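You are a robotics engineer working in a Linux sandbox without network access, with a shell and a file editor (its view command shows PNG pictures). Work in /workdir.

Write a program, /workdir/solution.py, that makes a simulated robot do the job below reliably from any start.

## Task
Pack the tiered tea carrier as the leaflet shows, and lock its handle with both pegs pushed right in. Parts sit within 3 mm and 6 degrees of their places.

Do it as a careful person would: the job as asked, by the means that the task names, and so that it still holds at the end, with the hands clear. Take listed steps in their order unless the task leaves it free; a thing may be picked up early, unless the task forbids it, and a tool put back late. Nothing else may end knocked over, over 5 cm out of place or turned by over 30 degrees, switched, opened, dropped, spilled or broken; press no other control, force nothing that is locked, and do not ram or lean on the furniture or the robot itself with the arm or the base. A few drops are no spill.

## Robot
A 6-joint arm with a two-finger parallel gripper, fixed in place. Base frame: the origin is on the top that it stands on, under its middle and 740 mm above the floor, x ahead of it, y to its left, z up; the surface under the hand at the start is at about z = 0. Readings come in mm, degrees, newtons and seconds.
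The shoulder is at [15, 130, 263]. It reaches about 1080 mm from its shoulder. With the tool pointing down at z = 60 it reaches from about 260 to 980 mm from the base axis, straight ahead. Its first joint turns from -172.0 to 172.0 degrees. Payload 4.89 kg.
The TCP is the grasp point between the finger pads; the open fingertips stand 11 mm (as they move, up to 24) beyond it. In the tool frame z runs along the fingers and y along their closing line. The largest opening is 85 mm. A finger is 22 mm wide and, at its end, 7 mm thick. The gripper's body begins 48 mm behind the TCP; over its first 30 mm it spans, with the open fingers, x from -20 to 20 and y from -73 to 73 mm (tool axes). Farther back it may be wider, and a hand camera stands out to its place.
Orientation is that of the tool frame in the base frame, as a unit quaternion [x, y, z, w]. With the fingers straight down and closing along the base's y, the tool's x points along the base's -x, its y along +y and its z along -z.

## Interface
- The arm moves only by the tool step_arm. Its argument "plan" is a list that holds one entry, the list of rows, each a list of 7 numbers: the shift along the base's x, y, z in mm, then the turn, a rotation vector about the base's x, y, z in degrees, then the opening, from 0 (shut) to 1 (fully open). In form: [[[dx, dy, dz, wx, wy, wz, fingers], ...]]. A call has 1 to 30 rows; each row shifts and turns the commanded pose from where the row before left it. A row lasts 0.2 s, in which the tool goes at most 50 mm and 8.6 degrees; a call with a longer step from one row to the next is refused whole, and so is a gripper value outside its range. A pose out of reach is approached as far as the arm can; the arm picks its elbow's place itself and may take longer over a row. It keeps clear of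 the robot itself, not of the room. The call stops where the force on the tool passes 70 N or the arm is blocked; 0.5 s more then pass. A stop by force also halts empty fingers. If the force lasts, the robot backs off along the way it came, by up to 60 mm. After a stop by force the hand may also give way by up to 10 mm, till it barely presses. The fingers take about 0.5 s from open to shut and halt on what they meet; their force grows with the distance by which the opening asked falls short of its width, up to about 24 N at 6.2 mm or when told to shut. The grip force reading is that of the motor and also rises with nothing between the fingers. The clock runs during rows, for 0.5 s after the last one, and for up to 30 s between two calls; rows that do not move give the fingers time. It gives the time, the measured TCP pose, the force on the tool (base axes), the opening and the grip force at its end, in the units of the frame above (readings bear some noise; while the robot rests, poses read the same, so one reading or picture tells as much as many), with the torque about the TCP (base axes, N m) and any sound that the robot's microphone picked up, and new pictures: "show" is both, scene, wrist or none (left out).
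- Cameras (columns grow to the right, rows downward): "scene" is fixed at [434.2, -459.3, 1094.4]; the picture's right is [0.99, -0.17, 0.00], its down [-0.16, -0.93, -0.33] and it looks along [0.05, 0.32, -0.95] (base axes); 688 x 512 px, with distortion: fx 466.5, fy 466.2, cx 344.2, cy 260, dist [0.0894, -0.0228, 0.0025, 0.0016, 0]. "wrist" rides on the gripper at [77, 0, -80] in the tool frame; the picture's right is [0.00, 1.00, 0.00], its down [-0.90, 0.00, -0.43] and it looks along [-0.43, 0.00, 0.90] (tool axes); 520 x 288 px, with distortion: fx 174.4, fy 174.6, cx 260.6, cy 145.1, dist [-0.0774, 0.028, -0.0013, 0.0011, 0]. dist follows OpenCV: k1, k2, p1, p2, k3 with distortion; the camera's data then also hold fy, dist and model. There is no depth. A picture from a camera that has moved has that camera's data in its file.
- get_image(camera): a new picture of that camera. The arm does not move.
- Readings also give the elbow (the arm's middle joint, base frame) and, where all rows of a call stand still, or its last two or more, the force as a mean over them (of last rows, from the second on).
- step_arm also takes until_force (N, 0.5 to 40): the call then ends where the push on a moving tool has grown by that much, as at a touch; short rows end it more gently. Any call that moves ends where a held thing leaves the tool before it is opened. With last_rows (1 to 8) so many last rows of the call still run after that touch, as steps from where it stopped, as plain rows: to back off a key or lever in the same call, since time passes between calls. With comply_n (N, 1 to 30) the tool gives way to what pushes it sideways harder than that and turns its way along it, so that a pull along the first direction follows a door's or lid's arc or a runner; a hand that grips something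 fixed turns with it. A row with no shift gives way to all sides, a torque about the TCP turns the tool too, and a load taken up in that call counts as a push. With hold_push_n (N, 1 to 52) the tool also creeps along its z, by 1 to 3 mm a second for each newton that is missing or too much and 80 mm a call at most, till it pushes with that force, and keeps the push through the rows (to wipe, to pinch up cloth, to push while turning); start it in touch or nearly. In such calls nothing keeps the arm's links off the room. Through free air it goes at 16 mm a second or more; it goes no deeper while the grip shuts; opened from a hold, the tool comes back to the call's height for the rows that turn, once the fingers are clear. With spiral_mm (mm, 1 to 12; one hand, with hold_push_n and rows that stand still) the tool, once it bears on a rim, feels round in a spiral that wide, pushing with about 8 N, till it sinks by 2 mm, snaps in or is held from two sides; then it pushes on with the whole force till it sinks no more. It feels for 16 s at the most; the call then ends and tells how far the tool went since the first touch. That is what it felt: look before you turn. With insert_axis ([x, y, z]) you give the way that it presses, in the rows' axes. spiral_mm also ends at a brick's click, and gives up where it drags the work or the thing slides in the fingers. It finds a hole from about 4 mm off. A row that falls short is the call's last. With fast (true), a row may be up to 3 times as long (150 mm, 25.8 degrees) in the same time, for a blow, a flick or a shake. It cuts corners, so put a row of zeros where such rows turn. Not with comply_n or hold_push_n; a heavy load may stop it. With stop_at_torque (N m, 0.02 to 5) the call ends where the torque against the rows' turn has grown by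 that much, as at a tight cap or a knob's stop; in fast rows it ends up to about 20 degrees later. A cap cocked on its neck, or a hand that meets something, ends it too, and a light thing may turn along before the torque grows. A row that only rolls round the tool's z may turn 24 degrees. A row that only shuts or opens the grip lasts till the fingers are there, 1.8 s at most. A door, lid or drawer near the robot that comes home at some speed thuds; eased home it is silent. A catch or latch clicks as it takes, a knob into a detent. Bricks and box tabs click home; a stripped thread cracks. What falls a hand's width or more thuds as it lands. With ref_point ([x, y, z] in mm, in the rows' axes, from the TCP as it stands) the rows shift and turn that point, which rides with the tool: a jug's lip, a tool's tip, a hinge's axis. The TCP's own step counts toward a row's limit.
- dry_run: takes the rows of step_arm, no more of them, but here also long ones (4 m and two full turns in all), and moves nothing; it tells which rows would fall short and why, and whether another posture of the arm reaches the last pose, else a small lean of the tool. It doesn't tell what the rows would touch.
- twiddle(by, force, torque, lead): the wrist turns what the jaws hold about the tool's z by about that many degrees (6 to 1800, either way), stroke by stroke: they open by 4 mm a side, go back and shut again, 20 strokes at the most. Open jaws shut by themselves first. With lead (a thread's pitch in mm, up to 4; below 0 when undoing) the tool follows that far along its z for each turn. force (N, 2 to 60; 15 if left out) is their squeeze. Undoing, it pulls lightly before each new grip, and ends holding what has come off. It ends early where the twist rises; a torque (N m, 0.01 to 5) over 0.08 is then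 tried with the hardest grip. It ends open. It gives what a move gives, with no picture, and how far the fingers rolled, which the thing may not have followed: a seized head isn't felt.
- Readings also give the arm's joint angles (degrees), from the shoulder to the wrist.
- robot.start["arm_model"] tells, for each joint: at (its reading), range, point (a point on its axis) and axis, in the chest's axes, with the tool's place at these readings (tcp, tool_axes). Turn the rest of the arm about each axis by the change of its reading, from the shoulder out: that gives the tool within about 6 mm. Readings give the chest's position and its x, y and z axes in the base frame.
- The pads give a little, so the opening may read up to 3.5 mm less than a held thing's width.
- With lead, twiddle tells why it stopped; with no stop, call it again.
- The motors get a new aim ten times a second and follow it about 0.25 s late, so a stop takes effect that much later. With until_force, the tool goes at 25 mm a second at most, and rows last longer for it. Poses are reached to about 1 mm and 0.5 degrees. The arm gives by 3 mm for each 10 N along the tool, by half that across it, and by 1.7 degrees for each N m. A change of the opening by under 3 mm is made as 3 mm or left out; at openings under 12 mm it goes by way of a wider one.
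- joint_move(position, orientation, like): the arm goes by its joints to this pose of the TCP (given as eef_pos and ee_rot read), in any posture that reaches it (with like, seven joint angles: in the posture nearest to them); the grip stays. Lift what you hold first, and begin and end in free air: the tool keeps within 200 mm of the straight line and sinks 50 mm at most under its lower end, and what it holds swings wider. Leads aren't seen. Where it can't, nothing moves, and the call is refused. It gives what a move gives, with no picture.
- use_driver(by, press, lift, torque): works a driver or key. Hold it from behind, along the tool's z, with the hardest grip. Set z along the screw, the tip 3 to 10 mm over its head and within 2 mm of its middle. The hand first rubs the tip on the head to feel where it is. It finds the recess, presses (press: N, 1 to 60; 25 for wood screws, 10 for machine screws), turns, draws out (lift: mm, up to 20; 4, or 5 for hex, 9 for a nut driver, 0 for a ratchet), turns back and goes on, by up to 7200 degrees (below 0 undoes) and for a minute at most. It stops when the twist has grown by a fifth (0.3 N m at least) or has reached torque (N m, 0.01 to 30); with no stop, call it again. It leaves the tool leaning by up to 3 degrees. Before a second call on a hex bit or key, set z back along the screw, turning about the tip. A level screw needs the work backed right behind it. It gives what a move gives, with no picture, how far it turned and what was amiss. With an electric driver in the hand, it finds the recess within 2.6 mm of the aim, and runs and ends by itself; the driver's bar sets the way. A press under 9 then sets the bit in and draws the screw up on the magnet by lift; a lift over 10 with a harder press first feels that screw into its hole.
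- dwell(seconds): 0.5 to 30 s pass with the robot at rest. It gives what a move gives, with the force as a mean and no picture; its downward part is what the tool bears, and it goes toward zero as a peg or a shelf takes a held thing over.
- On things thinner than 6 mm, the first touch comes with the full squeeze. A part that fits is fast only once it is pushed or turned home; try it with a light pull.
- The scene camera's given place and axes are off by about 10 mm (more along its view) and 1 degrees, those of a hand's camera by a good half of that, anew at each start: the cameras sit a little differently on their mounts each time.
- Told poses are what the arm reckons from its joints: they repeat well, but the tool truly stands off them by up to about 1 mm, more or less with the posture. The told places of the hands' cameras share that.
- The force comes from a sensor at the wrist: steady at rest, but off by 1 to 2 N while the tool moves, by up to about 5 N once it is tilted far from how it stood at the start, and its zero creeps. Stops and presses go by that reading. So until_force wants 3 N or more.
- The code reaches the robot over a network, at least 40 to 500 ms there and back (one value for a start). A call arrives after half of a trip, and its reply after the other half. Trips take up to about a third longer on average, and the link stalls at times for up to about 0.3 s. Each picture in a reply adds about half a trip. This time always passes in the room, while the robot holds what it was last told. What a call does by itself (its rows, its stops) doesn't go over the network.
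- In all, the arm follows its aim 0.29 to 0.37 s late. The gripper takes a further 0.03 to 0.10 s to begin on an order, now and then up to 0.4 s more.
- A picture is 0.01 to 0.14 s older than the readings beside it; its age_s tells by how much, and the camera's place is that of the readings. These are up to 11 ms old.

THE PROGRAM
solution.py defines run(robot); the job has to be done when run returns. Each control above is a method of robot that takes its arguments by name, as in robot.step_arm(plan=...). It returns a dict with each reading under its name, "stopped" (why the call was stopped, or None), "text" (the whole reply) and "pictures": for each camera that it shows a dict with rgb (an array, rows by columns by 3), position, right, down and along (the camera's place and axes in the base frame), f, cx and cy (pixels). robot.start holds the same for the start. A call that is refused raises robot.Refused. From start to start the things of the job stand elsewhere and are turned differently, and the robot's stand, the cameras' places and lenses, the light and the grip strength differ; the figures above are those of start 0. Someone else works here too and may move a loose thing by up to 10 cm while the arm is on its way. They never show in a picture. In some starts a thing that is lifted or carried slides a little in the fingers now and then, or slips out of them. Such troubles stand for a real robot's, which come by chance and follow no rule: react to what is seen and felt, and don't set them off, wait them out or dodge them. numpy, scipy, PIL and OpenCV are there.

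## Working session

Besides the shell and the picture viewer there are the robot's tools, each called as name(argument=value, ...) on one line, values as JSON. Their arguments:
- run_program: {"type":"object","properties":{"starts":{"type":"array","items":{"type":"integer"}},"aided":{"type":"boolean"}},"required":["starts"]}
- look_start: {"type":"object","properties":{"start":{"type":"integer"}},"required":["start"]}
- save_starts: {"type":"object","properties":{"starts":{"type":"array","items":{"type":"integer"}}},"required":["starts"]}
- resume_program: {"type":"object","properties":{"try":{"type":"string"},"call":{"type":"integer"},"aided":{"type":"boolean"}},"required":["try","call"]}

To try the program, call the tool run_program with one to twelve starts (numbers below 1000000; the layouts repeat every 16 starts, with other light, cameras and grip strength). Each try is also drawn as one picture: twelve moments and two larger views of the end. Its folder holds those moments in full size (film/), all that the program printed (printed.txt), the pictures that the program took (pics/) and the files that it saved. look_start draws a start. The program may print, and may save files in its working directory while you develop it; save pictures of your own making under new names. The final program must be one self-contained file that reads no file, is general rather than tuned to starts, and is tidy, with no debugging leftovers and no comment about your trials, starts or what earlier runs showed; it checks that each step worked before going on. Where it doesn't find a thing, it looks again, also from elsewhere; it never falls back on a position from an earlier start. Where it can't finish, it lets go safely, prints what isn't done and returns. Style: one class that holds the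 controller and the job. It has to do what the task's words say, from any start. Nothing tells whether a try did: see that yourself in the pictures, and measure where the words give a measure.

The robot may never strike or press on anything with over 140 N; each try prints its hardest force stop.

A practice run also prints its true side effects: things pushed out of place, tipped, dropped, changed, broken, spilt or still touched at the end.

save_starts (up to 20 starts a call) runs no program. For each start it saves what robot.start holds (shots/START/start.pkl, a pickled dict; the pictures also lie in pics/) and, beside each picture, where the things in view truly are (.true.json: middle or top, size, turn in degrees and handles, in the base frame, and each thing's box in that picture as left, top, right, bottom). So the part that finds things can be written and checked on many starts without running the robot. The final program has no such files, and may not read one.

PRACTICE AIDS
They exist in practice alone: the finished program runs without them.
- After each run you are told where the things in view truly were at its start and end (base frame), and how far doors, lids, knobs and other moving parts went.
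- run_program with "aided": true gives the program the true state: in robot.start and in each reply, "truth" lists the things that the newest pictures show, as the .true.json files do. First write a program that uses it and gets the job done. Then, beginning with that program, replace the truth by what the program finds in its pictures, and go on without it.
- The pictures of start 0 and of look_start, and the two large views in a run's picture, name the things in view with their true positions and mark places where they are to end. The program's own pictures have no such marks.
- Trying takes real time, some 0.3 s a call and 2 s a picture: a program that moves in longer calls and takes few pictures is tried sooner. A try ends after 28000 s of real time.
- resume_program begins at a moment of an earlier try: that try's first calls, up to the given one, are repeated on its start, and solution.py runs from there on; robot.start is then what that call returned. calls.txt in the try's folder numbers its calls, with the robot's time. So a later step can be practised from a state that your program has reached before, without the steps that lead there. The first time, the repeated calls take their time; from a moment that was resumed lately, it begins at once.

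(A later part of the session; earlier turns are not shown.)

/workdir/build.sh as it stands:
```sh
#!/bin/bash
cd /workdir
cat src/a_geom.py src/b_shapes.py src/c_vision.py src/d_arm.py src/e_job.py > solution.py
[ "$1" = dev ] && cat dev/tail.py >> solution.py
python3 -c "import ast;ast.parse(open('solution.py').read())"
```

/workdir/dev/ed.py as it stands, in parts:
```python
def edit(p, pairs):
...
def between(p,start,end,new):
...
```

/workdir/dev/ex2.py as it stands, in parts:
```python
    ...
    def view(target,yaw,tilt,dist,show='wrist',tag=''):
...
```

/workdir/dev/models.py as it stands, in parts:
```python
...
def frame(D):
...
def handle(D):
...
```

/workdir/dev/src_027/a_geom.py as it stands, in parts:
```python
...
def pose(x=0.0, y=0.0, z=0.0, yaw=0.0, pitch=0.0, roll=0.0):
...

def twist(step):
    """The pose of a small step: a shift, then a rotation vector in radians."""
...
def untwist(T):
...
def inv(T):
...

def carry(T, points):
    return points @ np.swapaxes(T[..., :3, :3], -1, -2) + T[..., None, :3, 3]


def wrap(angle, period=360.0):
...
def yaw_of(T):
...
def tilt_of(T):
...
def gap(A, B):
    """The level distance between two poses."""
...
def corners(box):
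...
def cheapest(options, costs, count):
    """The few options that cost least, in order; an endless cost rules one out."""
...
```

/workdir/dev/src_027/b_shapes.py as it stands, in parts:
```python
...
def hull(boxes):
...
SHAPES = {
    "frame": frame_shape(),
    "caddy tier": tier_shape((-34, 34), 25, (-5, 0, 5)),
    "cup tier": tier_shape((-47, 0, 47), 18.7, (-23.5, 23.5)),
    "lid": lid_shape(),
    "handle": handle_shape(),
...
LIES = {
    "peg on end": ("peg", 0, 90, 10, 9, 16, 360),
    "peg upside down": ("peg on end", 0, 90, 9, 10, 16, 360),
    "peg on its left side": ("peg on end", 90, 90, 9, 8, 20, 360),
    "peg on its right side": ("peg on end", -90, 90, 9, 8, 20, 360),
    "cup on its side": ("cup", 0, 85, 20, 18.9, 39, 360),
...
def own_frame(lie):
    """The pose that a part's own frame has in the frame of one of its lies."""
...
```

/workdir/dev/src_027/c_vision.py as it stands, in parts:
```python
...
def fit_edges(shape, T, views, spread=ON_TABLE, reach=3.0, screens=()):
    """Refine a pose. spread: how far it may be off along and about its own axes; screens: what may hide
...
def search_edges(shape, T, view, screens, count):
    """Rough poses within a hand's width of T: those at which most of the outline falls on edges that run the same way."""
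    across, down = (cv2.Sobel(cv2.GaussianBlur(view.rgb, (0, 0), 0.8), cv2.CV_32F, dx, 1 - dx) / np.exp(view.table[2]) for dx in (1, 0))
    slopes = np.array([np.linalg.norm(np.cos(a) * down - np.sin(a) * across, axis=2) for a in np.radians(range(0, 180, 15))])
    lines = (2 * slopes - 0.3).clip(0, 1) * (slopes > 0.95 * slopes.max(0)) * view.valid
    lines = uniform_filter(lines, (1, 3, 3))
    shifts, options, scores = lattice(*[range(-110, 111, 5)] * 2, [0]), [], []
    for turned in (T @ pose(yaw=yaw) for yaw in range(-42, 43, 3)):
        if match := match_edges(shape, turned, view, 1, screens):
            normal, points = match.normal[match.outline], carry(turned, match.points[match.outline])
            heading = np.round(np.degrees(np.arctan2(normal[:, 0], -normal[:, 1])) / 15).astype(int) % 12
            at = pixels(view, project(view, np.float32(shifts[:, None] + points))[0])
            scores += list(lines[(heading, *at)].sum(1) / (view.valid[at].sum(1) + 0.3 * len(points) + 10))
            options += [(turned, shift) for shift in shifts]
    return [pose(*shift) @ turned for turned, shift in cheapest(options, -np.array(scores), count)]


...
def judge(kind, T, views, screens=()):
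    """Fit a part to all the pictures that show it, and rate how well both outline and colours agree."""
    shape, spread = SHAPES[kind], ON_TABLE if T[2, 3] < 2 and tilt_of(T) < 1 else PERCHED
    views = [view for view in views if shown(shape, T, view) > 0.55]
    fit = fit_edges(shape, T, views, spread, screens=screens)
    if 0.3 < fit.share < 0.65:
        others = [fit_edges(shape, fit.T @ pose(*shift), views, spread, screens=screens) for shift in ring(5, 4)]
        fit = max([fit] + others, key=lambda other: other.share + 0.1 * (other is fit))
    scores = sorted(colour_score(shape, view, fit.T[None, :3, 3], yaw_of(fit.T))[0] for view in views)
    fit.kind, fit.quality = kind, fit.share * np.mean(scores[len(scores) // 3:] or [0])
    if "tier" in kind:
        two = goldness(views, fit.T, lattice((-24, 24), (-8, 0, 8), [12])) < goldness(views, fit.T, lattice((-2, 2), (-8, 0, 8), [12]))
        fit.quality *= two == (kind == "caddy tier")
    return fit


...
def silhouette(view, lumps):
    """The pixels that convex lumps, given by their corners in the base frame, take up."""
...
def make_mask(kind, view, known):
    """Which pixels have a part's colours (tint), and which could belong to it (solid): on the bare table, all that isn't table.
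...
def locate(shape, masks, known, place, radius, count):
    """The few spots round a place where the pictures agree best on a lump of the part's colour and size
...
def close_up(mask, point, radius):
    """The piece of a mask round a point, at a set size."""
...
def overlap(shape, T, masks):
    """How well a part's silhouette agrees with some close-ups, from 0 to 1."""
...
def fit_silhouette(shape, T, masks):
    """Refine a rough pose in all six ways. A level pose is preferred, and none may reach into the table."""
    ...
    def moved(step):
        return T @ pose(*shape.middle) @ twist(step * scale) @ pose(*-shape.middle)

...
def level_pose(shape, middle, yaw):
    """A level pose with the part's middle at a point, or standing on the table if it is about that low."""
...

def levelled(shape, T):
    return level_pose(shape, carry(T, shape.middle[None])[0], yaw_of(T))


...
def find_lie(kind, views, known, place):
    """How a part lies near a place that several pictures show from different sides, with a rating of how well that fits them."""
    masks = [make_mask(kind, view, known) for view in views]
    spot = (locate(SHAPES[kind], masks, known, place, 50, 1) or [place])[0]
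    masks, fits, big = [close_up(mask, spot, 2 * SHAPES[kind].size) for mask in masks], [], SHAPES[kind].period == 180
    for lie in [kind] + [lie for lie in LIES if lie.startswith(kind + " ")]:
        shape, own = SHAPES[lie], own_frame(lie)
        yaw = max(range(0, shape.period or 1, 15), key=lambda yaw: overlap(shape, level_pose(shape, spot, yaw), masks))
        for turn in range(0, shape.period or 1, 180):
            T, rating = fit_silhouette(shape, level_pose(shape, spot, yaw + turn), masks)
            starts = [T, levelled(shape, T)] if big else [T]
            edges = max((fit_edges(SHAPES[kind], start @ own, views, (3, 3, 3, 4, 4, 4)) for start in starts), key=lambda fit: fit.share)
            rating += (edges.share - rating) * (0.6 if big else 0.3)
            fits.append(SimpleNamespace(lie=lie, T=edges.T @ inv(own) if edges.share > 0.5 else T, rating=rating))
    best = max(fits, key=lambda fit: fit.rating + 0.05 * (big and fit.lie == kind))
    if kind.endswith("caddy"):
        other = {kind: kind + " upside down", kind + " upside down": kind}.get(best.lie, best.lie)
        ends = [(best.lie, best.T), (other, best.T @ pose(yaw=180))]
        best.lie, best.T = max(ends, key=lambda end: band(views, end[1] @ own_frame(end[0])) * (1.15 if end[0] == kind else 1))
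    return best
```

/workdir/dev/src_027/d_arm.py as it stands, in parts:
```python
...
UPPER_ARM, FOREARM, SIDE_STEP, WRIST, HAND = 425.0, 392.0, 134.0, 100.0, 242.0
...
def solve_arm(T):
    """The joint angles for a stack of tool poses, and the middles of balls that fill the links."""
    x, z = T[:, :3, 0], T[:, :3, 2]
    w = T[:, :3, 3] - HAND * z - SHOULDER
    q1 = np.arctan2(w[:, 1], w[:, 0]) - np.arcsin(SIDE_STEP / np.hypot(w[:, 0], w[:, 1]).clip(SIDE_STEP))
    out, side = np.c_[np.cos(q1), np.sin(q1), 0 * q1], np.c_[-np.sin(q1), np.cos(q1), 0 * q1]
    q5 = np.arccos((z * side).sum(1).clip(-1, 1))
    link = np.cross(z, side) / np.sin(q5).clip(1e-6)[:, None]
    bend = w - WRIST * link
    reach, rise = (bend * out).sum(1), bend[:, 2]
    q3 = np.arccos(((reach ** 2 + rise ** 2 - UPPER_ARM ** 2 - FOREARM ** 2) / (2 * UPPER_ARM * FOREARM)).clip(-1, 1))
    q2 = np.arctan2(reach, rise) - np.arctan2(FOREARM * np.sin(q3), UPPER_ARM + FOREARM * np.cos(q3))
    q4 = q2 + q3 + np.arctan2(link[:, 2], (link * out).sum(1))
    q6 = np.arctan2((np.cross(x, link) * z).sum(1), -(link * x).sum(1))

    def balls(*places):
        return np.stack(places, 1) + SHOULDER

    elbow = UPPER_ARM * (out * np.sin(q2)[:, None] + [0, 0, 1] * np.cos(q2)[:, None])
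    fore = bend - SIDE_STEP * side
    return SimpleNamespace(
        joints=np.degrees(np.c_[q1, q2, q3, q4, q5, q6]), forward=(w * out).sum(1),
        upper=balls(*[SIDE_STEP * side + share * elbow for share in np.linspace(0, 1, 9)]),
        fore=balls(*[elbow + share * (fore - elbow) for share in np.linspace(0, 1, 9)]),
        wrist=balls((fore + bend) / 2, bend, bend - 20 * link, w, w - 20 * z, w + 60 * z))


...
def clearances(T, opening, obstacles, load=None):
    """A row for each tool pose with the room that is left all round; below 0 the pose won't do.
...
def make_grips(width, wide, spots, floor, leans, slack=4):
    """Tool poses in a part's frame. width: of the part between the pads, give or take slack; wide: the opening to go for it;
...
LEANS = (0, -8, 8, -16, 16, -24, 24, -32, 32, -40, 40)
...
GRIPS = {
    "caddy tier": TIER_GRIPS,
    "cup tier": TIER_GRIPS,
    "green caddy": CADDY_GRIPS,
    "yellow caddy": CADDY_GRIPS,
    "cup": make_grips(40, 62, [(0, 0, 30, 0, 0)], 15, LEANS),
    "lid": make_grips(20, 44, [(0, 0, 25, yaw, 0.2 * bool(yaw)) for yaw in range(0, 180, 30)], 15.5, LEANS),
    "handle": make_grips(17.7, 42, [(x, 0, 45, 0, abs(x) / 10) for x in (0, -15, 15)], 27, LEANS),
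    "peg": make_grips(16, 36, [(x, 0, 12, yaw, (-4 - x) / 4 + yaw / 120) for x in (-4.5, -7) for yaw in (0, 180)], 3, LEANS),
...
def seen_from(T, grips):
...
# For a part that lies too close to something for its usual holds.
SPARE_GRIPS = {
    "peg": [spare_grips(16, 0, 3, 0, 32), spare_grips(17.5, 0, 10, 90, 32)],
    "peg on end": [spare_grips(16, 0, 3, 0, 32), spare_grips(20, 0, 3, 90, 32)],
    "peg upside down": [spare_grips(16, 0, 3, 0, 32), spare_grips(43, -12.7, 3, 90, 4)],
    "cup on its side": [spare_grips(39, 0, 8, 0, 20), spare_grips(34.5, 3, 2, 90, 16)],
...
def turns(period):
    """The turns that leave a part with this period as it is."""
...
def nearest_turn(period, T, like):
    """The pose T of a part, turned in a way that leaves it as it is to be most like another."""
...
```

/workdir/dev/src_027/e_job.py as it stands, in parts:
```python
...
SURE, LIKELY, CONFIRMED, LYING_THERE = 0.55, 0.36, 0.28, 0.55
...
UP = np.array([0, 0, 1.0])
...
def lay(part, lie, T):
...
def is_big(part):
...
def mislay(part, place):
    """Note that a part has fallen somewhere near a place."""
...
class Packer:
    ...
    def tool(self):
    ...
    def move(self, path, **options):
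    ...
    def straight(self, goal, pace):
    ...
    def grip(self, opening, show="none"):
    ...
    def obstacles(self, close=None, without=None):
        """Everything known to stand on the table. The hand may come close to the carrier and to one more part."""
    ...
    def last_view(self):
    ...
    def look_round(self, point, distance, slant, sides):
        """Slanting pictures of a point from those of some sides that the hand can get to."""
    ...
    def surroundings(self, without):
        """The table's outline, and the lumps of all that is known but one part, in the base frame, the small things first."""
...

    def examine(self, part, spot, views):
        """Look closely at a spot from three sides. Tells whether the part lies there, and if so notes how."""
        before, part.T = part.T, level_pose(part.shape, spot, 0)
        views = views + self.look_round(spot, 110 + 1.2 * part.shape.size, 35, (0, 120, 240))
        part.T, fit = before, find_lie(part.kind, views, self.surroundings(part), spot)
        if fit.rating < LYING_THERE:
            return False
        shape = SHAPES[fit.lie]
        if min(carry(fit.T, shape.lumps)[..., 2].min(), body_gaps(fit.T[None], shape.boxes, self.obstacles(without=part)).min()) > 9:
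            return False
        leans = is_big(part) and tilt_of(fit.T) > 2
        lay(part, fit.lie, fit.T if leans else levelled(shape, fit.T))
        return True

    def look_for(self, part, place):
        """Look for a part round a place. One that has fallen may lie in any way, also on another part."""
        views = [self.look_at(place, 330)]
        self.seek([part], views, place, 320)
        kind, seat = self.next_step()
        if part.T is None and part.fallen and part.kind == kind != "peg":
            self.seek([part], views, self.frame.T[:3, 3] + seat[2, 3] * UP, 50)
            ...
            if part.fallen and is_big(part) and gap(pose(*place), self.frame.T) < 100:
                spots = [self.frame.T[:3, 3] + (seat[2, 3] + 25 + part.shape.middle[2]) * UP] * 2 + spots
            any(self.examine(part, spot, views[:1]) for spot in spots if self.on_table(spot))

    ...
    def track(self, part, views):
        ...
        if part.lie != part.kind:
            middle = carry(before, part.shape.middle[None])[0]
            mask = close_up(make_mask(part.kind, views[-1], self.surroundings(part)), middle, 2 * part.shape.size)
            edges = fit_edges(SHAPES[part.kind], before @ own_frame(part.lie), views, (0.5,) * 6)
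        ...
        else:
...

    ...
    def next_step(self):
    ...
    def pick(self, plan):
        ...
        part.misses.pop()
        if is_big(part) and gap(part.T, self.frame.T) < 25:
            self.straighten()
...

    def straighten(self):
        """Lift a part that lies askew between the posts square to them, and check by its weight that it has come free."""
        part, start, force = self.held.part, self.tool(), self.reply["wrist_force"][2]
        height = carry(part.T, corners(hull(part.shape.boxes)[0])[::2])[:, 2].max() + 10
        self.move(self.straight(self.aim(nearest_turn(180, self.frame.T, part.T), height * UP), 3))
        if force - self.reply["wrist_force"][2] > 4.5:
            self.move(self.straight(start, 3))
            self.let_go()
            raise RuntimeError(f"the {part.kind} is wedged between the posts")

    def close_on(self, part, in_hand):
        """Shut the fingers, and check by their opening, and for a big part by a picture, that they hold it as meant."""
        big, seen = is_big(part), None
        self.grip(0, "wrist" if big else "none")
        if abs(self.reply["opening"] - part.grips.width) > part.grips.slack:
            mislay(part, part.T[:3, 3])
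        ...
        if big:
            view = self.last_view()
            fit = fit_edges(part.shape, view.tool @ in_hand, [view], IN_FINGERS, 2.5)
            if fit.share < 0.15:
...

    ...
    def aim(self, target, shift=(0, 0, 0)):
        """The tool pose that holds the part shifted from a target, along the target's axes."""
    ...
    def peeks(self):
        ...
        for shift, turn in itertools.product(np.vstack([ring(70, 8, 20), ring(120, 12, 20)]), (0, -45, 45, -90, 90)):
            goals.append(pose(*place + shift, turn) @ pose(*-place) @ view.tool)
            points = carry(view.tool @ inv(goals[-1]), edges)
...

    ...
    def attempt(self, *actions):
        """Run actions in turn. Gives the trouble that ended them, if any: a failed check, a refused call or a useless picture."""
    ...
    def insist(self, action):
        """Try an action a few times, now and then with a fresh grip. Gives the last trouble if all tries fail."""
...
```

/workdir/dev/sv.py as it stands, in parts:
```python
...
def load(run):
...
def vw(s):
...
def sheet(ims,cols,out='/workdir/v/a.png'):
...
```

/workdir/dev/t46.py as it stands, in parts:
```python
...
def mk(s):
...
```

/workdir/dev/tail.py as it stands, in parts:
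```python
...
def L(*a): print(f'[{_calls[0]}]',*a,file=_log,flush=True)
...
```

```bash
cd /workdir && cat > /tmp/e.py <<'EOF'
exec(open('/workdir/dev/ed.py').read())
edit(A,[("""    q3 = np.arccos(((reach ** 2 + rise ** 2 - UPPER_ARM ** 2 - FOREARM ** 2) / (2 * UPPER_ARM * FOREARM)).clip(-1, 1))
""","""    stretch = (reach ** 2 + rise ** 2 - UPPER_ARM ** 2 - FOREARM ** 2) / (2 * UPPER_ARM * FOREARM)
    q3 = np.arccos(stretch.clip(-1, 1)) - 3 * (stretch - 1).clip(0)  # below 0 where the pose is out of reach
"""),
("""[(x, 0, 45, 0, abs(x) / 10) for x in (0, -15, 15)], 27, LEANS),""","""[(x, 0, 45, 0, abs(x) / 10) for x in range(-45, 46, 15)], 27, LEANS + (-48, 48)),""")])
edit(V,[("range(-42, 43, 3)","range(-90, 90, 3)"),
("""    fit.kind, fit.quality = kind, fit.share * np.mean(scores[len(scores) // 3:] or [0])
    if "tier" in kind:
""","""    fit.quality = fit.share * (np.mean(scores[len(scores) // 3:] or [0]) if tilt_of(T) < 15 else 0.5)
    if "tier" in kind and tilt_of(T) < 15:
"""),
("""    for lie in [kind] + [lie for lie in LIES if lie.startswith(kind + " ")]:
        shape, own = SHAPES[lie], own_frame(lie)
        yaw = max(range(0, shape.period or 1, 15), key=lambda yaw: overlap(shape, level_pose(shape, spot, yaw), masks))
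        for turn in range(0, shape.period or 1, 180):
            T, rating = fit_silhouette(shape, level_pose(shape, spot, yaw + turn), masks)
""","""    guesses = [(kind, slant) for slant in ([pose(), pose(roll=55), pose(pitch=55)] if big else [pose()])]
    for lie, slant in guesses + [(lie, pose()) for lie in LIES if lie.startswith(kind + " ")]:
        shape, own = SHAPES[lie], own_frame(lie)
        rough = [level_pose(shape, spot, yaw) @ about(shape.middle, slant) for yaw in range(0, 360 if shape.period else 1, 15)]
        rough = max(rough, key=lambda T: overlap(shape, T, masks))
        for turn in range(0, shape.period or 1, 180):
            T, rating = fit_silhouette(shape, rough @ about(shape.middle, pose(yaw=turn)), masks)
"""),
("        return T @ pose(*shape.middle) @ twist(step * scale) @ pose(*-shape.middle)","        return T @ about(shape.middle, twist(step * scale))")])
edit(G,[("""def carry(T, points):""","""def about(point, T):
    \"\"\"The same motion with its turn made about a point.\"\"\"
    return pose(*point) @ T @ inv(pose(*point))


def carry(T, points):""")])
edit(J,[("goals.append(pose(*place + shift, turn) @ pose(*-place) @ view.tool)","goals.append(about(place, pose(*shift, turn)) @ view.tool)"),
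("if is_big(part) and gap(part.T, self.frame.T) < 25:","if is_big(part) and gap(part.T, self.frame.T) < 35 and abs(wrap(yaw_of(part.T) - yaw_of(self.frame.T), 180)) < 20:"),
("""        \"\"\"Lift a part that lies askew between the posts square to them, and check by its weight that it has come free.\"\"\"
        part, start, force = self.held.part, self.tool(), self.reply["wrist_force"][2]
        height = carry(part.T, corners(hull(part.shape.boxes)[0])[::2])[:, 2].max() + 10
        self.move(self.straight(self.aim(nearest_turn(180, self.frame.T, part.T), height * UP), 3))
""","""        \"\"\"Lift a part that lies askew between the posts square to them, and check by its weight that it has come free.
        If one end stands high it is raised further, for the part would jam on its way to the level.\"\"\"
        part, start, force = self.held.part, self.tool(), self.reply["wrist_force"][2]
        slope = np.degrees(np.arcsin(part.T[2, 0]))
        steeper = about(part.shape.middle, pose(pitch=-(slope + 13 * np.sign(slope)) * (abs(slope) > 13)))
        height = carry(part.T, corners(hull(part.shape.boxes)[0])[::2])[:, 2].max() + 10
        self.move(self.straight(self.aim(nearest_turn(180, self.frame.T, part.T) @ pose(z=height) @ steeper), 3))
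""")])
EOF
python3 /tmp/e.py && grep -n "fit.kind\|\.kind" src/c_vision.py; cd dev && export OMP_NUM_THREADS=1 OPENBLAS_NUM_THREADS=1 && cat > t50.py <<'EOF'
from t46 import *
import glob,re
for run in sys.argv[2:]:
    S=load(run); n=0
    for i,s in enumerate(S):
        if 'examine' in s and SHAPES[s['examine'][0]].period==180 and n<int(sys.argv[1]):
            kind,k,place,t=s['examine']
            if t is None or np.linalg.norm(place-t['centre'])>130 or t['tilt']<5: continue
            n+=1; p=mk(s); part=[q for q in p.parts if q.kind==kind][0]; t0=time.time()
            fit=find_lie(kind,[vw(x) for x in S[i-2:i+1]],p.surroundings(part),place); O=fit.T@own_frame(fit.lie)
            print(run,s['call'],(place-t['centre']).round(),fit.lie,f'{fit.rating:.2f}','tilt',round(tilt_of(O)),t['tilt'],(carry(O,SHAPES[kind].middle[None])[0]-t['centre']).round(),round(time.time()-t0),flush=True)
EOF
(timeout 570 python3 t50.py 7 028_start23 > /tmp/o1 & timeout 570 python3 t50.py 7 028_start26 > /tmp/o2; wait; cat /tmp/o1 /tmp/o2)
```

```text
028_start23 63 [ 16. -18.   5.] caddy tier 0.90 tilt 7 7 [ 0. -0.  0.] 3
028_start23 147 [ 28. -25. -10.] cup tier 0.87 tilt 46 46 [-1.  0. -0.] 3
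028_start23 161 [ 28. -25. -10.] cup tier 0.85 tilt 46 46 [-1. -0. -1.] 2
028_start23 175 [ 28. -25. -10.] cup tier 0.85 tilt 46 46 [-1. -0. -1.] 3
028_start23 190 [ 28. -25. -10.] cup tier 0.89 tilt 46 46 [-1.  0. -1.] 2
028_start23 205 [ 28. -25. -10.] cup tier 0.91 tilt 46 46 [-1.  0. -1.] 2
028_start23 219 [ 28. -25. -10.] cup tier 0.89 tilt 46 46 [-0. -0. -1.] 2
028_start26 230 [ 39. -20. -55.] lid 0.46 tilt 52 66 [-3.  9. -5.] 2
028_start26 274 [ 25. -15. -55.] lid 0.79 tilt 66 66 [ 0. -0. -1.] 2
028_start26 303 [-39. -20. -55.] lid 0.37 tilt 42 66 [-7. 15.  7.] 2
028_start26 322 [-21. -35. -55.] lid 0.47 tilt 58 66 [31. 24. 25.] 2
028_start26 340 [-14. -35. -55.] lid 0.46 tilt 71 66 [-3. -1. 28.] 2
028_start26 362 [-39. -20. -55.] lid 0.43 tilt 68 66 [-24.   1.  24.] 2
028_start26 381 [-40. -54. -55.] lid 0.82 tilt 66 66 [-0.  0. -1.] 1
```

```bash
cd /workdir && sed -n '/^\[147\]/,/^\[163\]/p' runs/028_start23/log.txt | cut -c1-140 | head -12; grep -n "cup tier" runs/028_start23/log.txt | tail -12 | cut -c1-110; cd dev && export OMP_NUM_THREADS=1 OPENBLAS_NUM_THREADS=1 && cat > t51.py <<'EOF'
from t46 import *
ims=[]
for run,calls in (('028_start26',(230,303)),('028_start23',(656,147))):
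    S=load(run)
    for call in calls:
        i=[i for i,s in enumerate(S) if 'examine' in s and s['call']==call][0]
        kind,n,place,t=S[i]['examine']
        p=mk(S[i]); part=[q for q in p.parts if q.kind==kind][0]
        views=[vw(s) for s in S[i-2:i+1]]
        f=find_lie(kind,views,p.surroundings(part),place)
        for v in views:
            m=close_up(make_mask(kind,v,p.surroundings(part)),np.array(t['centre']),2*SHAPES[kind].size)
            A=(m.K@inv(v.K))[:2]*2
            ims.append(cv2.warpAffine(((v.rgb[...,::-1]/255)**0.7*255).astype(np.uint8),A,(256,256)))
            im=np.dstack([m.solid*255,silhouette(m,carry(f.T,SHAPES[f.lie].lumps))*200,(1-m.valid)*120]).astype(np.uint8)
            ims.append(cv2.resize(im,None,fx=2,fy=2,interpolation=cv2.INTER_NEAREST))
sheet(ims,6)
EOF
python3 t51.py
```

```text
[147]  EXAM cup tier 4 r0.88 tilt 46 z 101 | true tilt 46 z 119 err (-1 0 -0)
[148] GRASP cup tier 6 ('(-45 520 169 -17 3 -45)', 1) cpu 0.3 t 398.3
[149]  track cup tier False False False
[161]  EXAM cup tier 4 r0.87 tilt 46 z 101 | true tilt 46 z 119 err (-1 0 -1)
[161] hunted cup tier (418 -364 101 157 46)
[162] GRASP cup tier 6 ('(-38 487 95 -17 3 -45)', 1) cpu 0.4 t 431.2
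[163]  track cup tier False False False
165:[523] GRASP cup tier 6 ('(-49 543 150 -57 6 -37)', 1) cpu 0.5 t 1348.8
166:[525]  track cup tier False False False
167:[538]  EXAM cup tier 4 r0.90 tilt 40 z 90 | true tilt 40 z 110 err (0 0 -0)
168:[538] hunted cup tier (409 -364 90 118 40)
169:[539] GRASP cup tier 6 ('(-39 524 96 137 13 38)', 1) cpu 0.8 t 1398.6
170:[541]  track cup tier False False False
171:[554]  EXAM cup tier 4 r0.91 tilt 40 z 91 | true tilt 40 z 110 err (0 0 0)
172:[554] hunted cup tier (409 -364 91 118 40)
173:[555] GRASP cup tier 6 ('(-47 485 164 128 0 37)', 1) cpu 0.9 t 1441.4
174:[557]  track cup tier True (0.5 -0.2 0.1) 0.3
175:[558]  track cup tier True (-0.1 0.1 -0.1) 0.33
185:[577]  SEAT cup tier (-0.7 -0.2 0.1)(-0.4 -0.0 -0.2) 0.97
```

View /workdir/v/a.png

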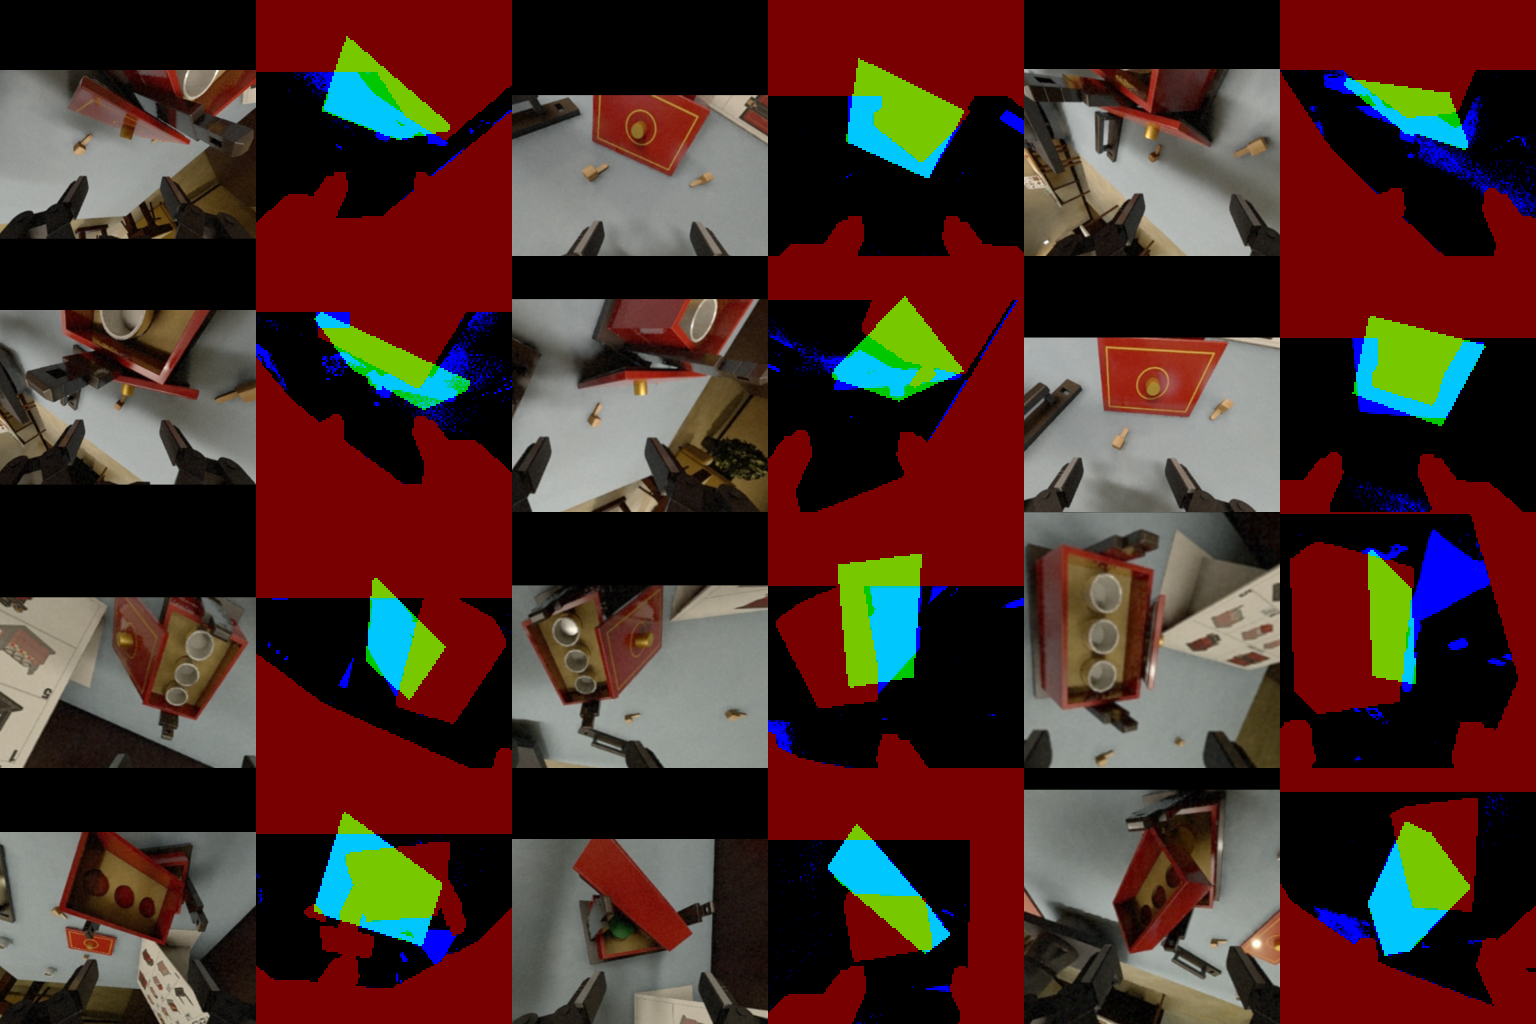

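```bash
cd /workdir && cat > /tmp/e.py <<'EOF'
exec(open('/workdir/dev/ed.py').read())
between(V,"def find_lie(kind, views, known, place):",'    if kind.endswith("caddy"):','''def rough_poses(shape, spot, slant, masks, count):
    """The few turns of a slanted part at a spot that suit some close-ups best, each also turned end for end."""
    poses = [level_pose(shape, spot, yaw) @ about(shape.middle, slant) for yaw in range(0, 360 if shape.period else 1, 15)]
    poses = [pose(z=-min(carry(T, shape.lumps)[..., 2].min(), 0)) @ T for T in poses]
    poses = cheapest(poses, [-overlap(shape, T, masks) for T in poses], count)
    return [T @ about(shape.middle, pose(yaw=turn)) for T in poses for turn in range(0, shape.period or 1, 180)]


def find_lie(kind, views, known, place):
    """How a part lies near a place that several pictures show from different sides, with a rating of how well that fits them.
    A big part may also lean on something, and its edges tell more than its silhouette."""
    masks = [make_mask(kind, view, known) for view in views]
    spot = (locate(SHAPES[kind], masks, known, place, 50, 1) or [place])[0]
    masks, fits, big = [close_up(mask, spot, 2 * SHAPES[kind].size) for mask in masks], [], SHAPES[kind].period == 180
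    guesses = [(lie, pose(), 1) for lie in [kind, *LIES] if lie == kind or lie.startswith(kind + " ")]
    for lie, slant, count in guesses + big * [(kind, slant, 4) for slant in (pose(roll=35), pose(roll=65), pose(pitch=50))]:
        shape, own = SHAPES[lie], own_frame(lie)
        for T in rough_poses(shape, spot, slant, masks, count):
            T, rating = fit_silhouette(shape, T, masks)
            starts = [T @ own] + ([levelled(shape, T) @ own, fit_edges(SHAPES[kind], T @ own, views, (8,) * 6, 9).T] if big else [])
            edges = max((fit_edges(SHAPES[kind], start, views, (3, 3, 3, 4, 4, 4)) for start in starts), key=lambda fit: fit.share)
            rating += (edges.share - rating) * (0.6 if big else 0.3)
            fits.append(SimpleNamespace(lie=lie, T=edges.T @ inv(own) if edges.share > 0.5 else T, rating=rating))
    best = max(fits, key=lambda fit: fit.rating + 0.05 * (big and fit.lie == kind))
''')
EOF
cat dev/ed.py; python3 /tmp/e.py && grep -n -A26 "^def find_lie" src/c_vision.py | tail -10; cd dev && export OMP_NUM_THREADS=1 OPENBLAS_NUM_THREADS=1 && sed -i "s/or t\['tilt'\]<5/or t['tilt']<5 or kind!='lid'/" t50.py && (timeout 570 python3 t50.py 12 028_start23 > /tmp/o1 & timeout 570 python3 t50.py 12 028_start26 > /tmp/o2; wait; cat /tmp/o1 /tmp/o2 | cut -c10-)
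```

```text
def edit(p, pairs):
    s=open(p).read()
    for a,b in pairs:
        assert s.count(a)==1,(p,s.count(a),a[:70])
        s=s.replace(a,b)
    open(p,'w').write(s)
def between(p,start,end,new):
    s=open(p).read(); i=s.index(start); j=s.index(end,i) if end else len(s)
    open(p,'w').write(s[:i]+new+s[j:])
G,B,V,A,J,T=['/workdir/'+x for x in ('src/a_geom.py','src/b_shapes.py','src/c_vision.py','src/d_arm.py','src/e_job.py','dev/tail.py')]
503-            starts = [T @ own] + ([levelled(shape, T) @ own, fit_edges(SHAPES[kind], T @ own, views, (8,) * 6, 9).T] if big else [])
504-            edges = max((fit_edges(SHAPES[kind], start, views, (3, 3, 3, 4, 4, 4)) for start in starts), key=lambda fit: fit.share)
505-            rating += (edges.share - rating) * (0.6 if big else 0.3)
506-            fits.append(SimpleNamespace(lie=lie, T=edges.T @ inv(own) if edges.share > 0.5 else T, rating=rating))
507-    best = max(fits, key=lambda fit: fit.rating + 0.05 * (big and fit.lie == kind))
508-    if kind.endswith("caddy"):
509-        other = {kind: kind + " upside down", kind + " upside down": kind}.get(best.lie, best.lie)
510-        ends = [(best.lie, best.T), (other, best.T @ pose(yaw=180))]
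511-        best.lie, best.T = max(ends, key=lambda end: band(views, end[1] @ own_frame(end[0])) * (1.15 if end[0] == kind else 1))
512-    return best
23 656 [-25.  94.  72.] lid 0.55 tilt 47 57 [-1. 18. 13.] 10
23 662 [-25.  94.  72.] lid 0.49 tilt 1 57 [-14.  42. -43.] 7
23 669 [ 13.   2. -73.] lid 0.79 tilt 58 57 [-0.  1. -0.] 8
23 702 [  1. -36. -73.] lid 0.79 tilt 58 57 [0. 1. 0.] 10
23 718 [-25.  94.  72.] lid 0.44 tilt 43 57 [ 5. 23.  2.] 9
23 724 [-25.  94.  72.] lid 0.56 tilt 54 57 [-4.  7.  7.] 8
23 730 [  9. -12. -73.] lid 0.58 tilt 55 57 [-7.  3.  4.] 8
23 763 [  1. -36. -73.] lid 0.58 tilt 50 57 [-13.   7.   3.] 8
23 783 [-25.  94.  72.] lid 0.48 tilt 13 57 [-14.  35. -19.] 9
23 789 [-25.  94.  72.] lid 0.54 tilt 16 57 [ -1.  29. -25.] 8
23 795 [  1. -10. -73.] lid 0.55 tilt 55 57 [-7.  3.  3.] 7
23 815 [-25.  94.  72.] lid 0.48 tilt 31 57 [ -0.  21. -18.] 9
26 230 [ 39. -20. -55.] lid 0.75 tilt 66 66 [-0. -0. -1.] 7
26 274 [ 25. -15. -55.] lid 0.79 tilt 66 66 [ 0. -0. -1.] 7
26 303 [-39. -20. -55.] lid 0.68 tilt 66 66 [ 0. -0. -1.] 7
26 322 [-21. -35. -55.] lid 0.77 tilt 66 66 [-0. -0. -1.] 7
26 340 [-14. -35. -55.] lid 0.86 tilt 66 66 [ 0. -0. -1.] 6
26 362 [-39. -20. -55.] lid 0.76 tilt 66 66 [ 0. -0. -1.] 7
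26 381 [-40. -54. -55.] lid 0.83 tilt 66 66 [-0. -0. -0.] 7
26 396 [-10. -13. -55.] lid 0.73 tilt 66 66 [ 0.  0. -2.] 9
26 434 [ 25. -15. -55.] lid 0.77 tilt 67 66 [-0. -0. -1.] 9
26 456 [-30. -32. -55.] lid 0.48 tilt 60 66 [-3.  4. -0.] 8
26 475 [-40. -15. -55.] lid 0.78 tilt 66 66 [ 0. -0. -1.] 7
26 493 [-33. -15. -55.] lid 0.78 tilt 66 66 [ 0. -0. -1.] 7
```

```bash
cd /workdir && cat > /tmp/e.py <<'EOF'
exec(open('/workdir/dev/ed.py').read())
between(J,"    def examine(self, part, spot, views):","        if min(carry(fit.T, shape.lumps)",'''    def examine(self, part, spot, views, again=True):
        """Look closely at a spot from three sides. Tells whether the part lies there, and if so notes how.
        A big part that is only half made out gets a second look, where it seems to be."""
        before, part.T = part.T, level_pose(part.shape, spot, 0)
        closer = self.look_round(spot, 100 + 1.7 * part.shape.size, 35, (0, 120, 240))
        part.T, fit = before, find_lie(part.kind, views + closer, self.surroundings(part), spot)
        shape = SHAPES[fit.lie]
        if fit.rating < LYING_THERE + 0.07 * is_big(part):
            return again and is_big(part) and fit.rating > 0.42 and self.examine(part, middle_of(shape, fit.T), views, False)
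''')
edit(J,[("+ part.shape.middle[2]) * UP] * 2 + spots","+ part.shape.middle[2]) * UP] + spots"),
("            middle = carry(before, part.shape.middle[None])[0]\n","            middle = middle_of(part.shape, before)\n")])
edit(V,[("""def levelled(shape, T):
    return level_pose(shape, carry(T, shape.middle[None])[0], yaw_of(T))
""","""def middle_of(shape, T):
    return carry(T, shape.middle[None])[0]


def levelled(shape, T):
    return level_pose(shape, middle_of(shape, T), yaw_of(T))
""")])
EOF
python3 /tmp/e.py && cat > dev/hook_resume.py <<'EOF'
_RUN,_CALL,_KIND=None,None,None
def _pack(self):
    p0=np.array(self.reply['time_s']); best=None
    for l in open('/workdir/dev/resume.txt'):
        run,call,kind=l.strip().split(',')
        t=[float(x.split()[1]) for x in open(f'/workdir/runs/{run}/calls.txt') if x.split()[0]==call][0]
        if best is None or abs(t-p0)<best[0]: best=(abs(t-p0),run,int(call),kind)
    _,run,call,kind=best; L('resume',best)
    S=pickle.load(open(f'/workdir/runs/{run}/snaps.pkl','rb')); s=[s for s in S if s['call']<=call][-1]; del S
    self.mount,self.table,self.outline,self.leaflet,self.room=s['mount'],s['table'],s['outline'],s['leaflet'],s['room']
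    for q,(k,T,seat) in zip(self.parts,s['parts']): lay(q,k,T); q.seat=seat
    q=[q for q in self.parts if q.kind==kind and q.seat is None][0]; mislay(q,self.tool()[:3,3]); self.opening=self.reply['opening']
    self.attempt(self.get_clear,self.look_again)
    kind,seat=self.next_step(); t=self.insist(partial(self.do_step,kind,seat)); print('result',t); self.attempt(self.get_clear)
Packer.pack=_pack
EOF
cat > dev/resume.txt <<'EOF'
028_start16,55,caddy tier
028_start18,305,handle
028_start19,55,caddy tier
028_start23,639,lid
028_start26,214,lid
028_start27,316,handle
022_start52,109,cup tier
EOF
cp dev/hook_resume.py dev/hook.py && ./build.sh dev
```

```text
(no output)
```

resume_program(try="028_start19", call=55, aided=true)

```text
start 19: the program ran to its end; ended at 295 s after 43 calls; force stops 0; side effects: none; picture: runs/029_start19/film.png
truly, at the start (base frame, mm): carrier frame middle [483.0, 305.0, 84.0], turned 133.0 degrees; caddy tier middle [251.0, 415.0, 26.0], turned -170.0 degrees; green tea caddy middle [-31.0, 213.0, 17.0], turned -30.0 degrees; yellow tea caddy middle [6.0, 314.0, 17.0], turned -121.0 degrees; cup tier middle [237.0, 195.0, 26.0], turned -30.0 degrees; tasting cup middle [677.0, 467.0, 17.0], turned 163.0 degrees; tasting cup middle [893.0, 194.0, 17.0], turned -128.0 degrees; tasting cup middle [686.0, 56.0, 17.0], turned 2.0 degrees; carrier lid middle [902.0, 412.0, 16.0], turned 141.0 degrees; carrier handle middle [524.0, 101.0, 26.0], turned -5.0 degrees; locking peg middle [718.0, 378.0, 10.0], turned -27.0 degrees; locking peg middle [813.0, 231.0, 10.0], turned 99.0 degrees
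truly, at the end (base frame, mm): carrier frame middle [481.0, 302.0, 84.0], turned 132.0 degrees; caddy tier middle [482.0, 303.0, 39.0], turned -48.0 degrees; yellow tea caddy middle [6.0, 314.0, 17.0], turned -121.0 degrees; cup tier middle [237.0, 195.0, 26.0], turned -30.0 degrees; tasting cup middle [677.0, 467.0, 17.0], turned 163.0 degrees; tasting cup middle [893.0, 194.0, 17.0], turned -128.0 degrees; tasting cup middle [686.0, 56.0, 17.0], turned 2.0 degrees; carrier lid middle [902.0, 412.0, 16.0], turned 141.0 degrees; carrier handle middle [524.0, 101.0, 26.0], turned -5.0 degrees; locking peg middle [718.0, 378.0, 10.0], turned -27.0 degrees; locking peg middle [813.0, 231.0, 10.0], turned 99.0 degrees; tea carrier leaflet middle [771.0, 635.0, 133.0], turned -2.0 degrees
result None
```

resume_program(try="028_start26", call=214, aided=true)

```text
start 26: the program ran to its end; ended at 691 s after 37 calls; force stops 0; side effects: tc low was dropped, not set down; tc lid was dropped, not set down; tc high was dropped, not set down; picture: runs/030_start26/film.png
truly, at the start (base frame, mm): carrier frame middle [657.0, 384.0, 84.0], turned 85.0 degrees; caddy tier middle [303.0, 432.0, 26.0], turned -130.0 degrees; green tea caddy middle [-6.0, 252.0, 17.0], turned -24.0 degrees; yellow tea caddy middle [33.0, 354.0, 17.0], turned 132.0 degrees; cup tier middle [206.0, 172.0, 26.0], turned -25.0 degrees; tasting cup middle [871.0, 12.0, 17.0], turned 20.0 degrees; tasting cup middle [853.0, 318.0, 17.0], turned -140.0 degrees; tasting cup middle [910.0, 200.0, 17.0], turned -65.0 degrees; carrier lid middle [671.0, 36.0, 16.0], turned -162.0 degrees; carrier handle middle [479.0, 149.0, 26.0], turned 76.0 degrees; locking peg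 middle [635.0, 178.0, 10.0], turned -100.0 degrees; locking peg middle [791.0, 281.0, 10.0], turned 59.0 degrees
truly, at the end (base frame, mm): carrier frame middle [657.0, 385.0, 84.0], turned 85.0 degrees; caddy tier middle [657.0, 384.0, 39.0], turned -95.0 degrees; cup tier middle [657.0, 384.0, 85.0], turned 85.0 degrees; carrier lid middle [656.0, 383.0, 121.0], turned 85.0 degrees; carrier handle middle [479.0, 149.0, 26.0], turned 76.0 degrees; locking peg middle [635.0, 178.0, 10.0], turned -100.0 degrees; locking peg middle [791.0, 281.0, 10.0], turned 59.0 degrees; tea carrier leaflet middle [749.0, 611.0, 133.0], turned 1.0 degrees
result None
```

resume_program(try="028_start27", call=316, aided=true)

```text
start 27: the program ran to its end; ended at 1035 s after 66 calls; force stops 0; side effects: tc high was dropped, not set down; tc lid was dropped, not set down; tc low was dropped, not set down; tc handle was dropped, not set down; picture: runs/031_start27/film.png
truly, at the start (base frame, mm): carrier frame middle [378.0, 370.0, 84.0], turned 98.0 degrees; caddy tier middle [150.0, 360.0, 26.0], turned 2.0 degrees; green tea caddy middle [-45.0, 277.0, 17.0], turned 85.0 degrees; yellow tea caddy middle [301.0, 548.0, 17.0], turned 138.0 degrees; cup tier middle [124.0, 194.0, 26.0], turned 17.0 degrees; tasting cup middle [557.0, -19.0, 17.0], turned -173.0 degrees; tasting cup middle [871.0, 255.0, 17.0], turned 61.0 degrees; tasting cup middle [508.0, 236.0, 17.0], turned 177.0 degrees; carrier lid middle [808.0, 412.0, 16.0], turned -103.0 degrees; carrier handle middle [366.0, 101.0, 26.0], turned 126.0 degrees; locking peg middle [573.0, 265.0, 10.0], turned 178.0 degrees; locking peg middle [645.0, 353.0, 10.0], turned -30.0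 degrees
truly, at the end (base frame, mm): carrier frame middle [378.0, 370.0, 84.0], turned 98.0 degrees; caddy tier middle [378.0, 370.0, 39.0], turned -82.0 degrees; cup tier middle [377.0, 370.0, 85.0], turned -82.0 degrees; carrier lid middle [378.0, 370.0, 121.0], turned 98.0 degrees; carrier handle middle [397.0, 239.0, 26.0], turned 11.0 degrees; locking peg middle [595.0, 273.0, 10.0], turned -168.0 degrees; locking peg middle [645.0, 353.0, 10.0], turned -30.0 degrees
result there is no way to hold the handle
```

```bash
cd /workdir && grep -E "GRASP|TROUBLE|EXAM|closed|slid|stop" runs/029_start19/log.txt runs/030_start26/log.txt | cut -d: -f2- | cut -c1-110; cd dev && export OMP_NUM_THREADS=1 OPENBLAS_NUM_THREADS=1 && cat > t52.py <<'EOF'
from t46 import *
S=load('031_start27'); s=[s for s in S if s['parts'][9][1] is not None][-1]; p=mk(s); part=p.parts[9]
print(untwist(inv(p.frame.T)@part.T).round(1))
g=GRIPS['handle']
takes=(part.T@turns(180))[:,None]@g.poses; takes=takes.reshape(-1,4,4)
c=clearances(takes,g.wide,p.obstacles(part))
o=np.argsort(-c.min(1))[:6]
for i in o: print(c[i].min().round(1),c[i].argmin(),(inv(part.T)@takes[i])[:3,3].round(),round(180-tilt_of(takes[i])))
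print([q.kind for q in p.parts if q.T is not None], c.shape)
EOF
python3 t52.py
```

```text
[18]  EXAM caddy tier 4 r0.84 tilt 25 z 45 | true tilt 25 z 68 err (0 1 -0)
[19] GRASP caddy tier 6 ('(34 473 82 -46 17 4)', 1) cpu 0.2 t 217.1
[23]  closed 6.0 (-0.2 -0.2 -0.2) 0.48/65
[35]  at (0.0 0.2 3.4) F (0.5 -0.2 -1.5) stop
[38]  at (0.0 0.4 0.3) F (0.7 -0.4 0.8) stop
[16]  EXAM lid 4 r0.82 tilt 67 z 48 | true tilt 66 z 55 err (0 -1 -1)
[17] GRASP lid 20 ('(21 650 64 -160 -3 -67)', 1) cpu 0.1 t 628.7
[22]  closed 20.0 (-0.3 0.4 0.2) 0.76/58
[30]  slid -5.2 -0.3
[32]  at (-0.5 -0.5 -1.5) F (0.2 0.3 1.5) stop
[-131.5   -0.7    0.7   -0.     0.    -1.5]
-2.5 8 [-49.   0.  53.] 24
-2.7 28 [52.  0. 51.] 48
-2.7 28 [51.  0. 52.] 40
-2.7 28 [37.  0. 51.] 48
-2.8 28 [50.  0. 53.] 32
-3.1 8 [-36.   0.  52.] 40
['frame', 'caddy tier', 'green caddy', 'yellow caddy', 'cup tier', 'cup', 'cup', 'cup', 'lid', 'handle', 'peg', 'peg'] (182, 51)
```

```bash
cd /workdir && cat > /tmp/e.py <<'EOF'
exec(open('/workdir/dev/ed.py').read())
edit(A,[("""[(x, 0, 45, 0, abs(x) / 10) for x in range(-45, 46, 15)], 27, LEANS + (-48, 48)),""","""[(x, 0, 45, 0, abs(x) / 10) for x in (0, -15, 15)], 27, LEANS),"""),
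("""SPARE_GRIPS = {
""","""SPARE_GRIPS = {
    "handle": [seen_from(about((0, 0, 45), pose(roll=roll)), make_grips(20, 34, [(0, 0, 45, yaw, 0) for yaw in (0, 180)], 33, LEANS, 5))
               for roll in (22, 40)],
""")])
edit(J,[("""        big, seen = is_big(part), None
        self.grip(0, "wrist" if big else "none")
""","""        look, seen = is_big(part) and part.grips is GRIPS[part.kind], None
        self.grip(0, "wrist" if look else "none")
"""),("""        if big:
            view = self.last_view()""","""        if look:
            view = self.last_view()""")])
EOF
python3 /tmp/e.py && ./build.sh dev
```

```text
(no output)
```

resume_program(try="028_start27", call=316, aided=true)

```text
start 27: the program ran to its end; ended at 965 s after 39 calls; force stops 0; side effects: tc high was dropped, not set down; tc lid was dropped, not set down; tc low was dropped, not set down; tc handle was dropped, not set down; picture: runs/032_start27/film.png
truly, at the start (base frame, mm): carrier frame middle [378.0, 370.0, 84.0], turned 98.0 degrees; caddy tier middle [150.0, 360.0, 26.0], turned 2.0 degrees; green tea caddy middle [-45.0, 277.0, 17.0], turned 85.0 degrees; yellow tea caddy middle [301.0, 548.0, 17.0], turned 138.0 degrees; cup tier middle [124.0, 194.0, 26.0], turned 17.0 degrees; tasting cup middle [557.0, -19.0, 17.0], turned -173.0 degrees; tasting cup middle [871.0, 255.0, 17.0], turned 61.0 degrees; tasting cup middle [508.0, 236.0, 17.0], turned 177.0 degrees; carrier lid middle [808.0, 412.0, 16.0], turned -103.0 degrees; carrier handle middle [366.0, 101.0, 26.0], turned 126.0 degrees; locking peg middle [573.0, 265.0, 10.0], turned 178.0 degrees; locking peg middle [645.0, 353.0, 10.0], turned -30.0 degrees
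truly, at the end (base frame, mm): carrier frame middle [378.0, 370.0, 84.0], turned 98.0 degrees; caddy tier middle [378.0, 370.0, 39.0], turned -82.0 degrees; cup tier middle [377.0, 370.0, 85.0], turned -82.0 degrees; carrier lid middle [378.0, 370.0, 121.0], turned 98.0 degrees; carrier handle middle [377.0, 370.0, 165.0], turned -82.0 degrees; locking peg middle [595.0, 273.0, 10.0], turned -168.0 degrees; locking peg middle [645.0, 353.0, 10.0], turned -30.0 degrees; tea carrier leaflet middle [647.0, 638.0, 133.0], turned -1.0 degrees
result None
```

resume_program(try="028_start18", call=305, aided=true)

```text
start 18: the program ran to its end; ended at 811 s after 25 calls; force stops 0; side effects: tc high was dropped, not set down; tc handle was dropped, not set down; tc low was dropped, not set down; tc lid was dropped, not set down; picture: runs/033_start18/film.png
truly, at the start (base frame, mm): carrier frame middle [526.0, -50.0, 84.0], turned 37.0 degrees; caddy tier middle [454.0, 126.0, 26.0], turned -149.0 degrees; green tea caddy middle [168.0, 248.0, 17.0], turned 143.0 degrees; yellow tea caddy middle [416.0, 263.0, 17.0], turned -148.0 degrees; cup tier middle [234.0, -16.0, 26.0], turned -41.0 degrees; tasting cup middle [624.0, -353.0, 17.0], turned 40.0 degrees; tasting cup middle [749.0, -435.0, 17.0], turned 125.0 degrees; tasting cup middle [804.0, -327.0, 17.0], turned 40.0 degrees; carrier lid middle [755.0, -155.0, 16.0], turned -118.0 degrees; carrier handle middle [460.0, -197.0, 26.0], turned -50.0 degrees; locking peg middle [583.0, -157.0, 10.0], turned 28.0 degrees; locking peg middle [644.0, -276.0, 10.0], turned -114.0 degrees
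truly, at the end (base frame, mm): carrier frame middle [571.0, 6.0, 84.0], turned 38.0 degrees; caddy tier middle [571.0, 6.0, 39.0], turned 38.0 degrees; cup tier middle [571.0, 6.0, 85.0], turned 37.0 degrees; carrier lid middle [571.0, 6.0, 121.0], turned 37.0 degrees; carrier handle middle [570.0, 6.0, 165.0], turned 38.0 degrees; locking peg middle [583.0, -157.0, 10.0], turned 28.0 degrees; locking peg middle [644.0, -276.0, 10.0], turned -114.0 degrees; tea carrier leaflet middle [909.0, -5.0, 133.0], turned -45.0 degrees
result None
```

resume_program(try="028_start23", call=639, aided=true)

```text
start 23: the program ran to its end; ended at 1769 s after 40 calls; force stops 0; side effects: none; picture: runs/034_start23/film.png
truly, at the start (base frame, mm): carrier frame middle [454.0, -368.0, 84.0], turned -161.0 degrees; caddy tier middle [466.0, -166.0, 26.0], turned -82.0 degrees; green tea caddy middle [2.0, -381.0, 17.0], turned 154.0 degrees; yellow tea caddy middle [326.0, -173.0, 17.0], turned 177.0 degrees; cup tier middle [212.0, -228.0, 26.0], turned -87.0 degrees; tasting cup middle [296.0, -954.0, 17.0], turned 171.0 degrees; tasting cup middle [105.0, -877.0, 17.0], turned -33.0 degrees; tasting cup middle [12.0, -676.0, 17.0], turned 92.0 degrees; carrier lid middle [318.0, -625.0, 16.0], turned -7.0 degrees; carrier handle middle [118.0, -459.0, 26.0], turned -111.0 degrees; locking peg middle [244.0, -510.0, 10.0], turned 120.0 degrees; locking peg middle [285.0, -738.0, 10.0], turned 83.0 degrees
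truly, at the end (base frame, mm): carrier frame middle [456.0, -373.0, 84.0], turned -163.0 degrees; caddy tier middle [456.0, -373.0, 39.0], turned -163.0 degrees; cup tier middle [457.0, -372.0, 85.0], turned 17.0 degrees; carrier lid middle [456.0, -372.0, 121.0], turned -163.0 degrees; carrier handle middle [118.0, -459.0, 26.0], turned -111.0 degrees; locking peg middle [244.0, -510.0, 10.0], turned 120.0 degrees; locking peg middle [285.0, -738.0, 10.0], turned 83.0 degrees
result None
```

```bash
cd /workdir && rm -rf dev/src_034 && cp -r src dev/src_034 && cp dev/hook_big.py dev/hook.py && ./build.sh dev
```

```text
(no output)
```

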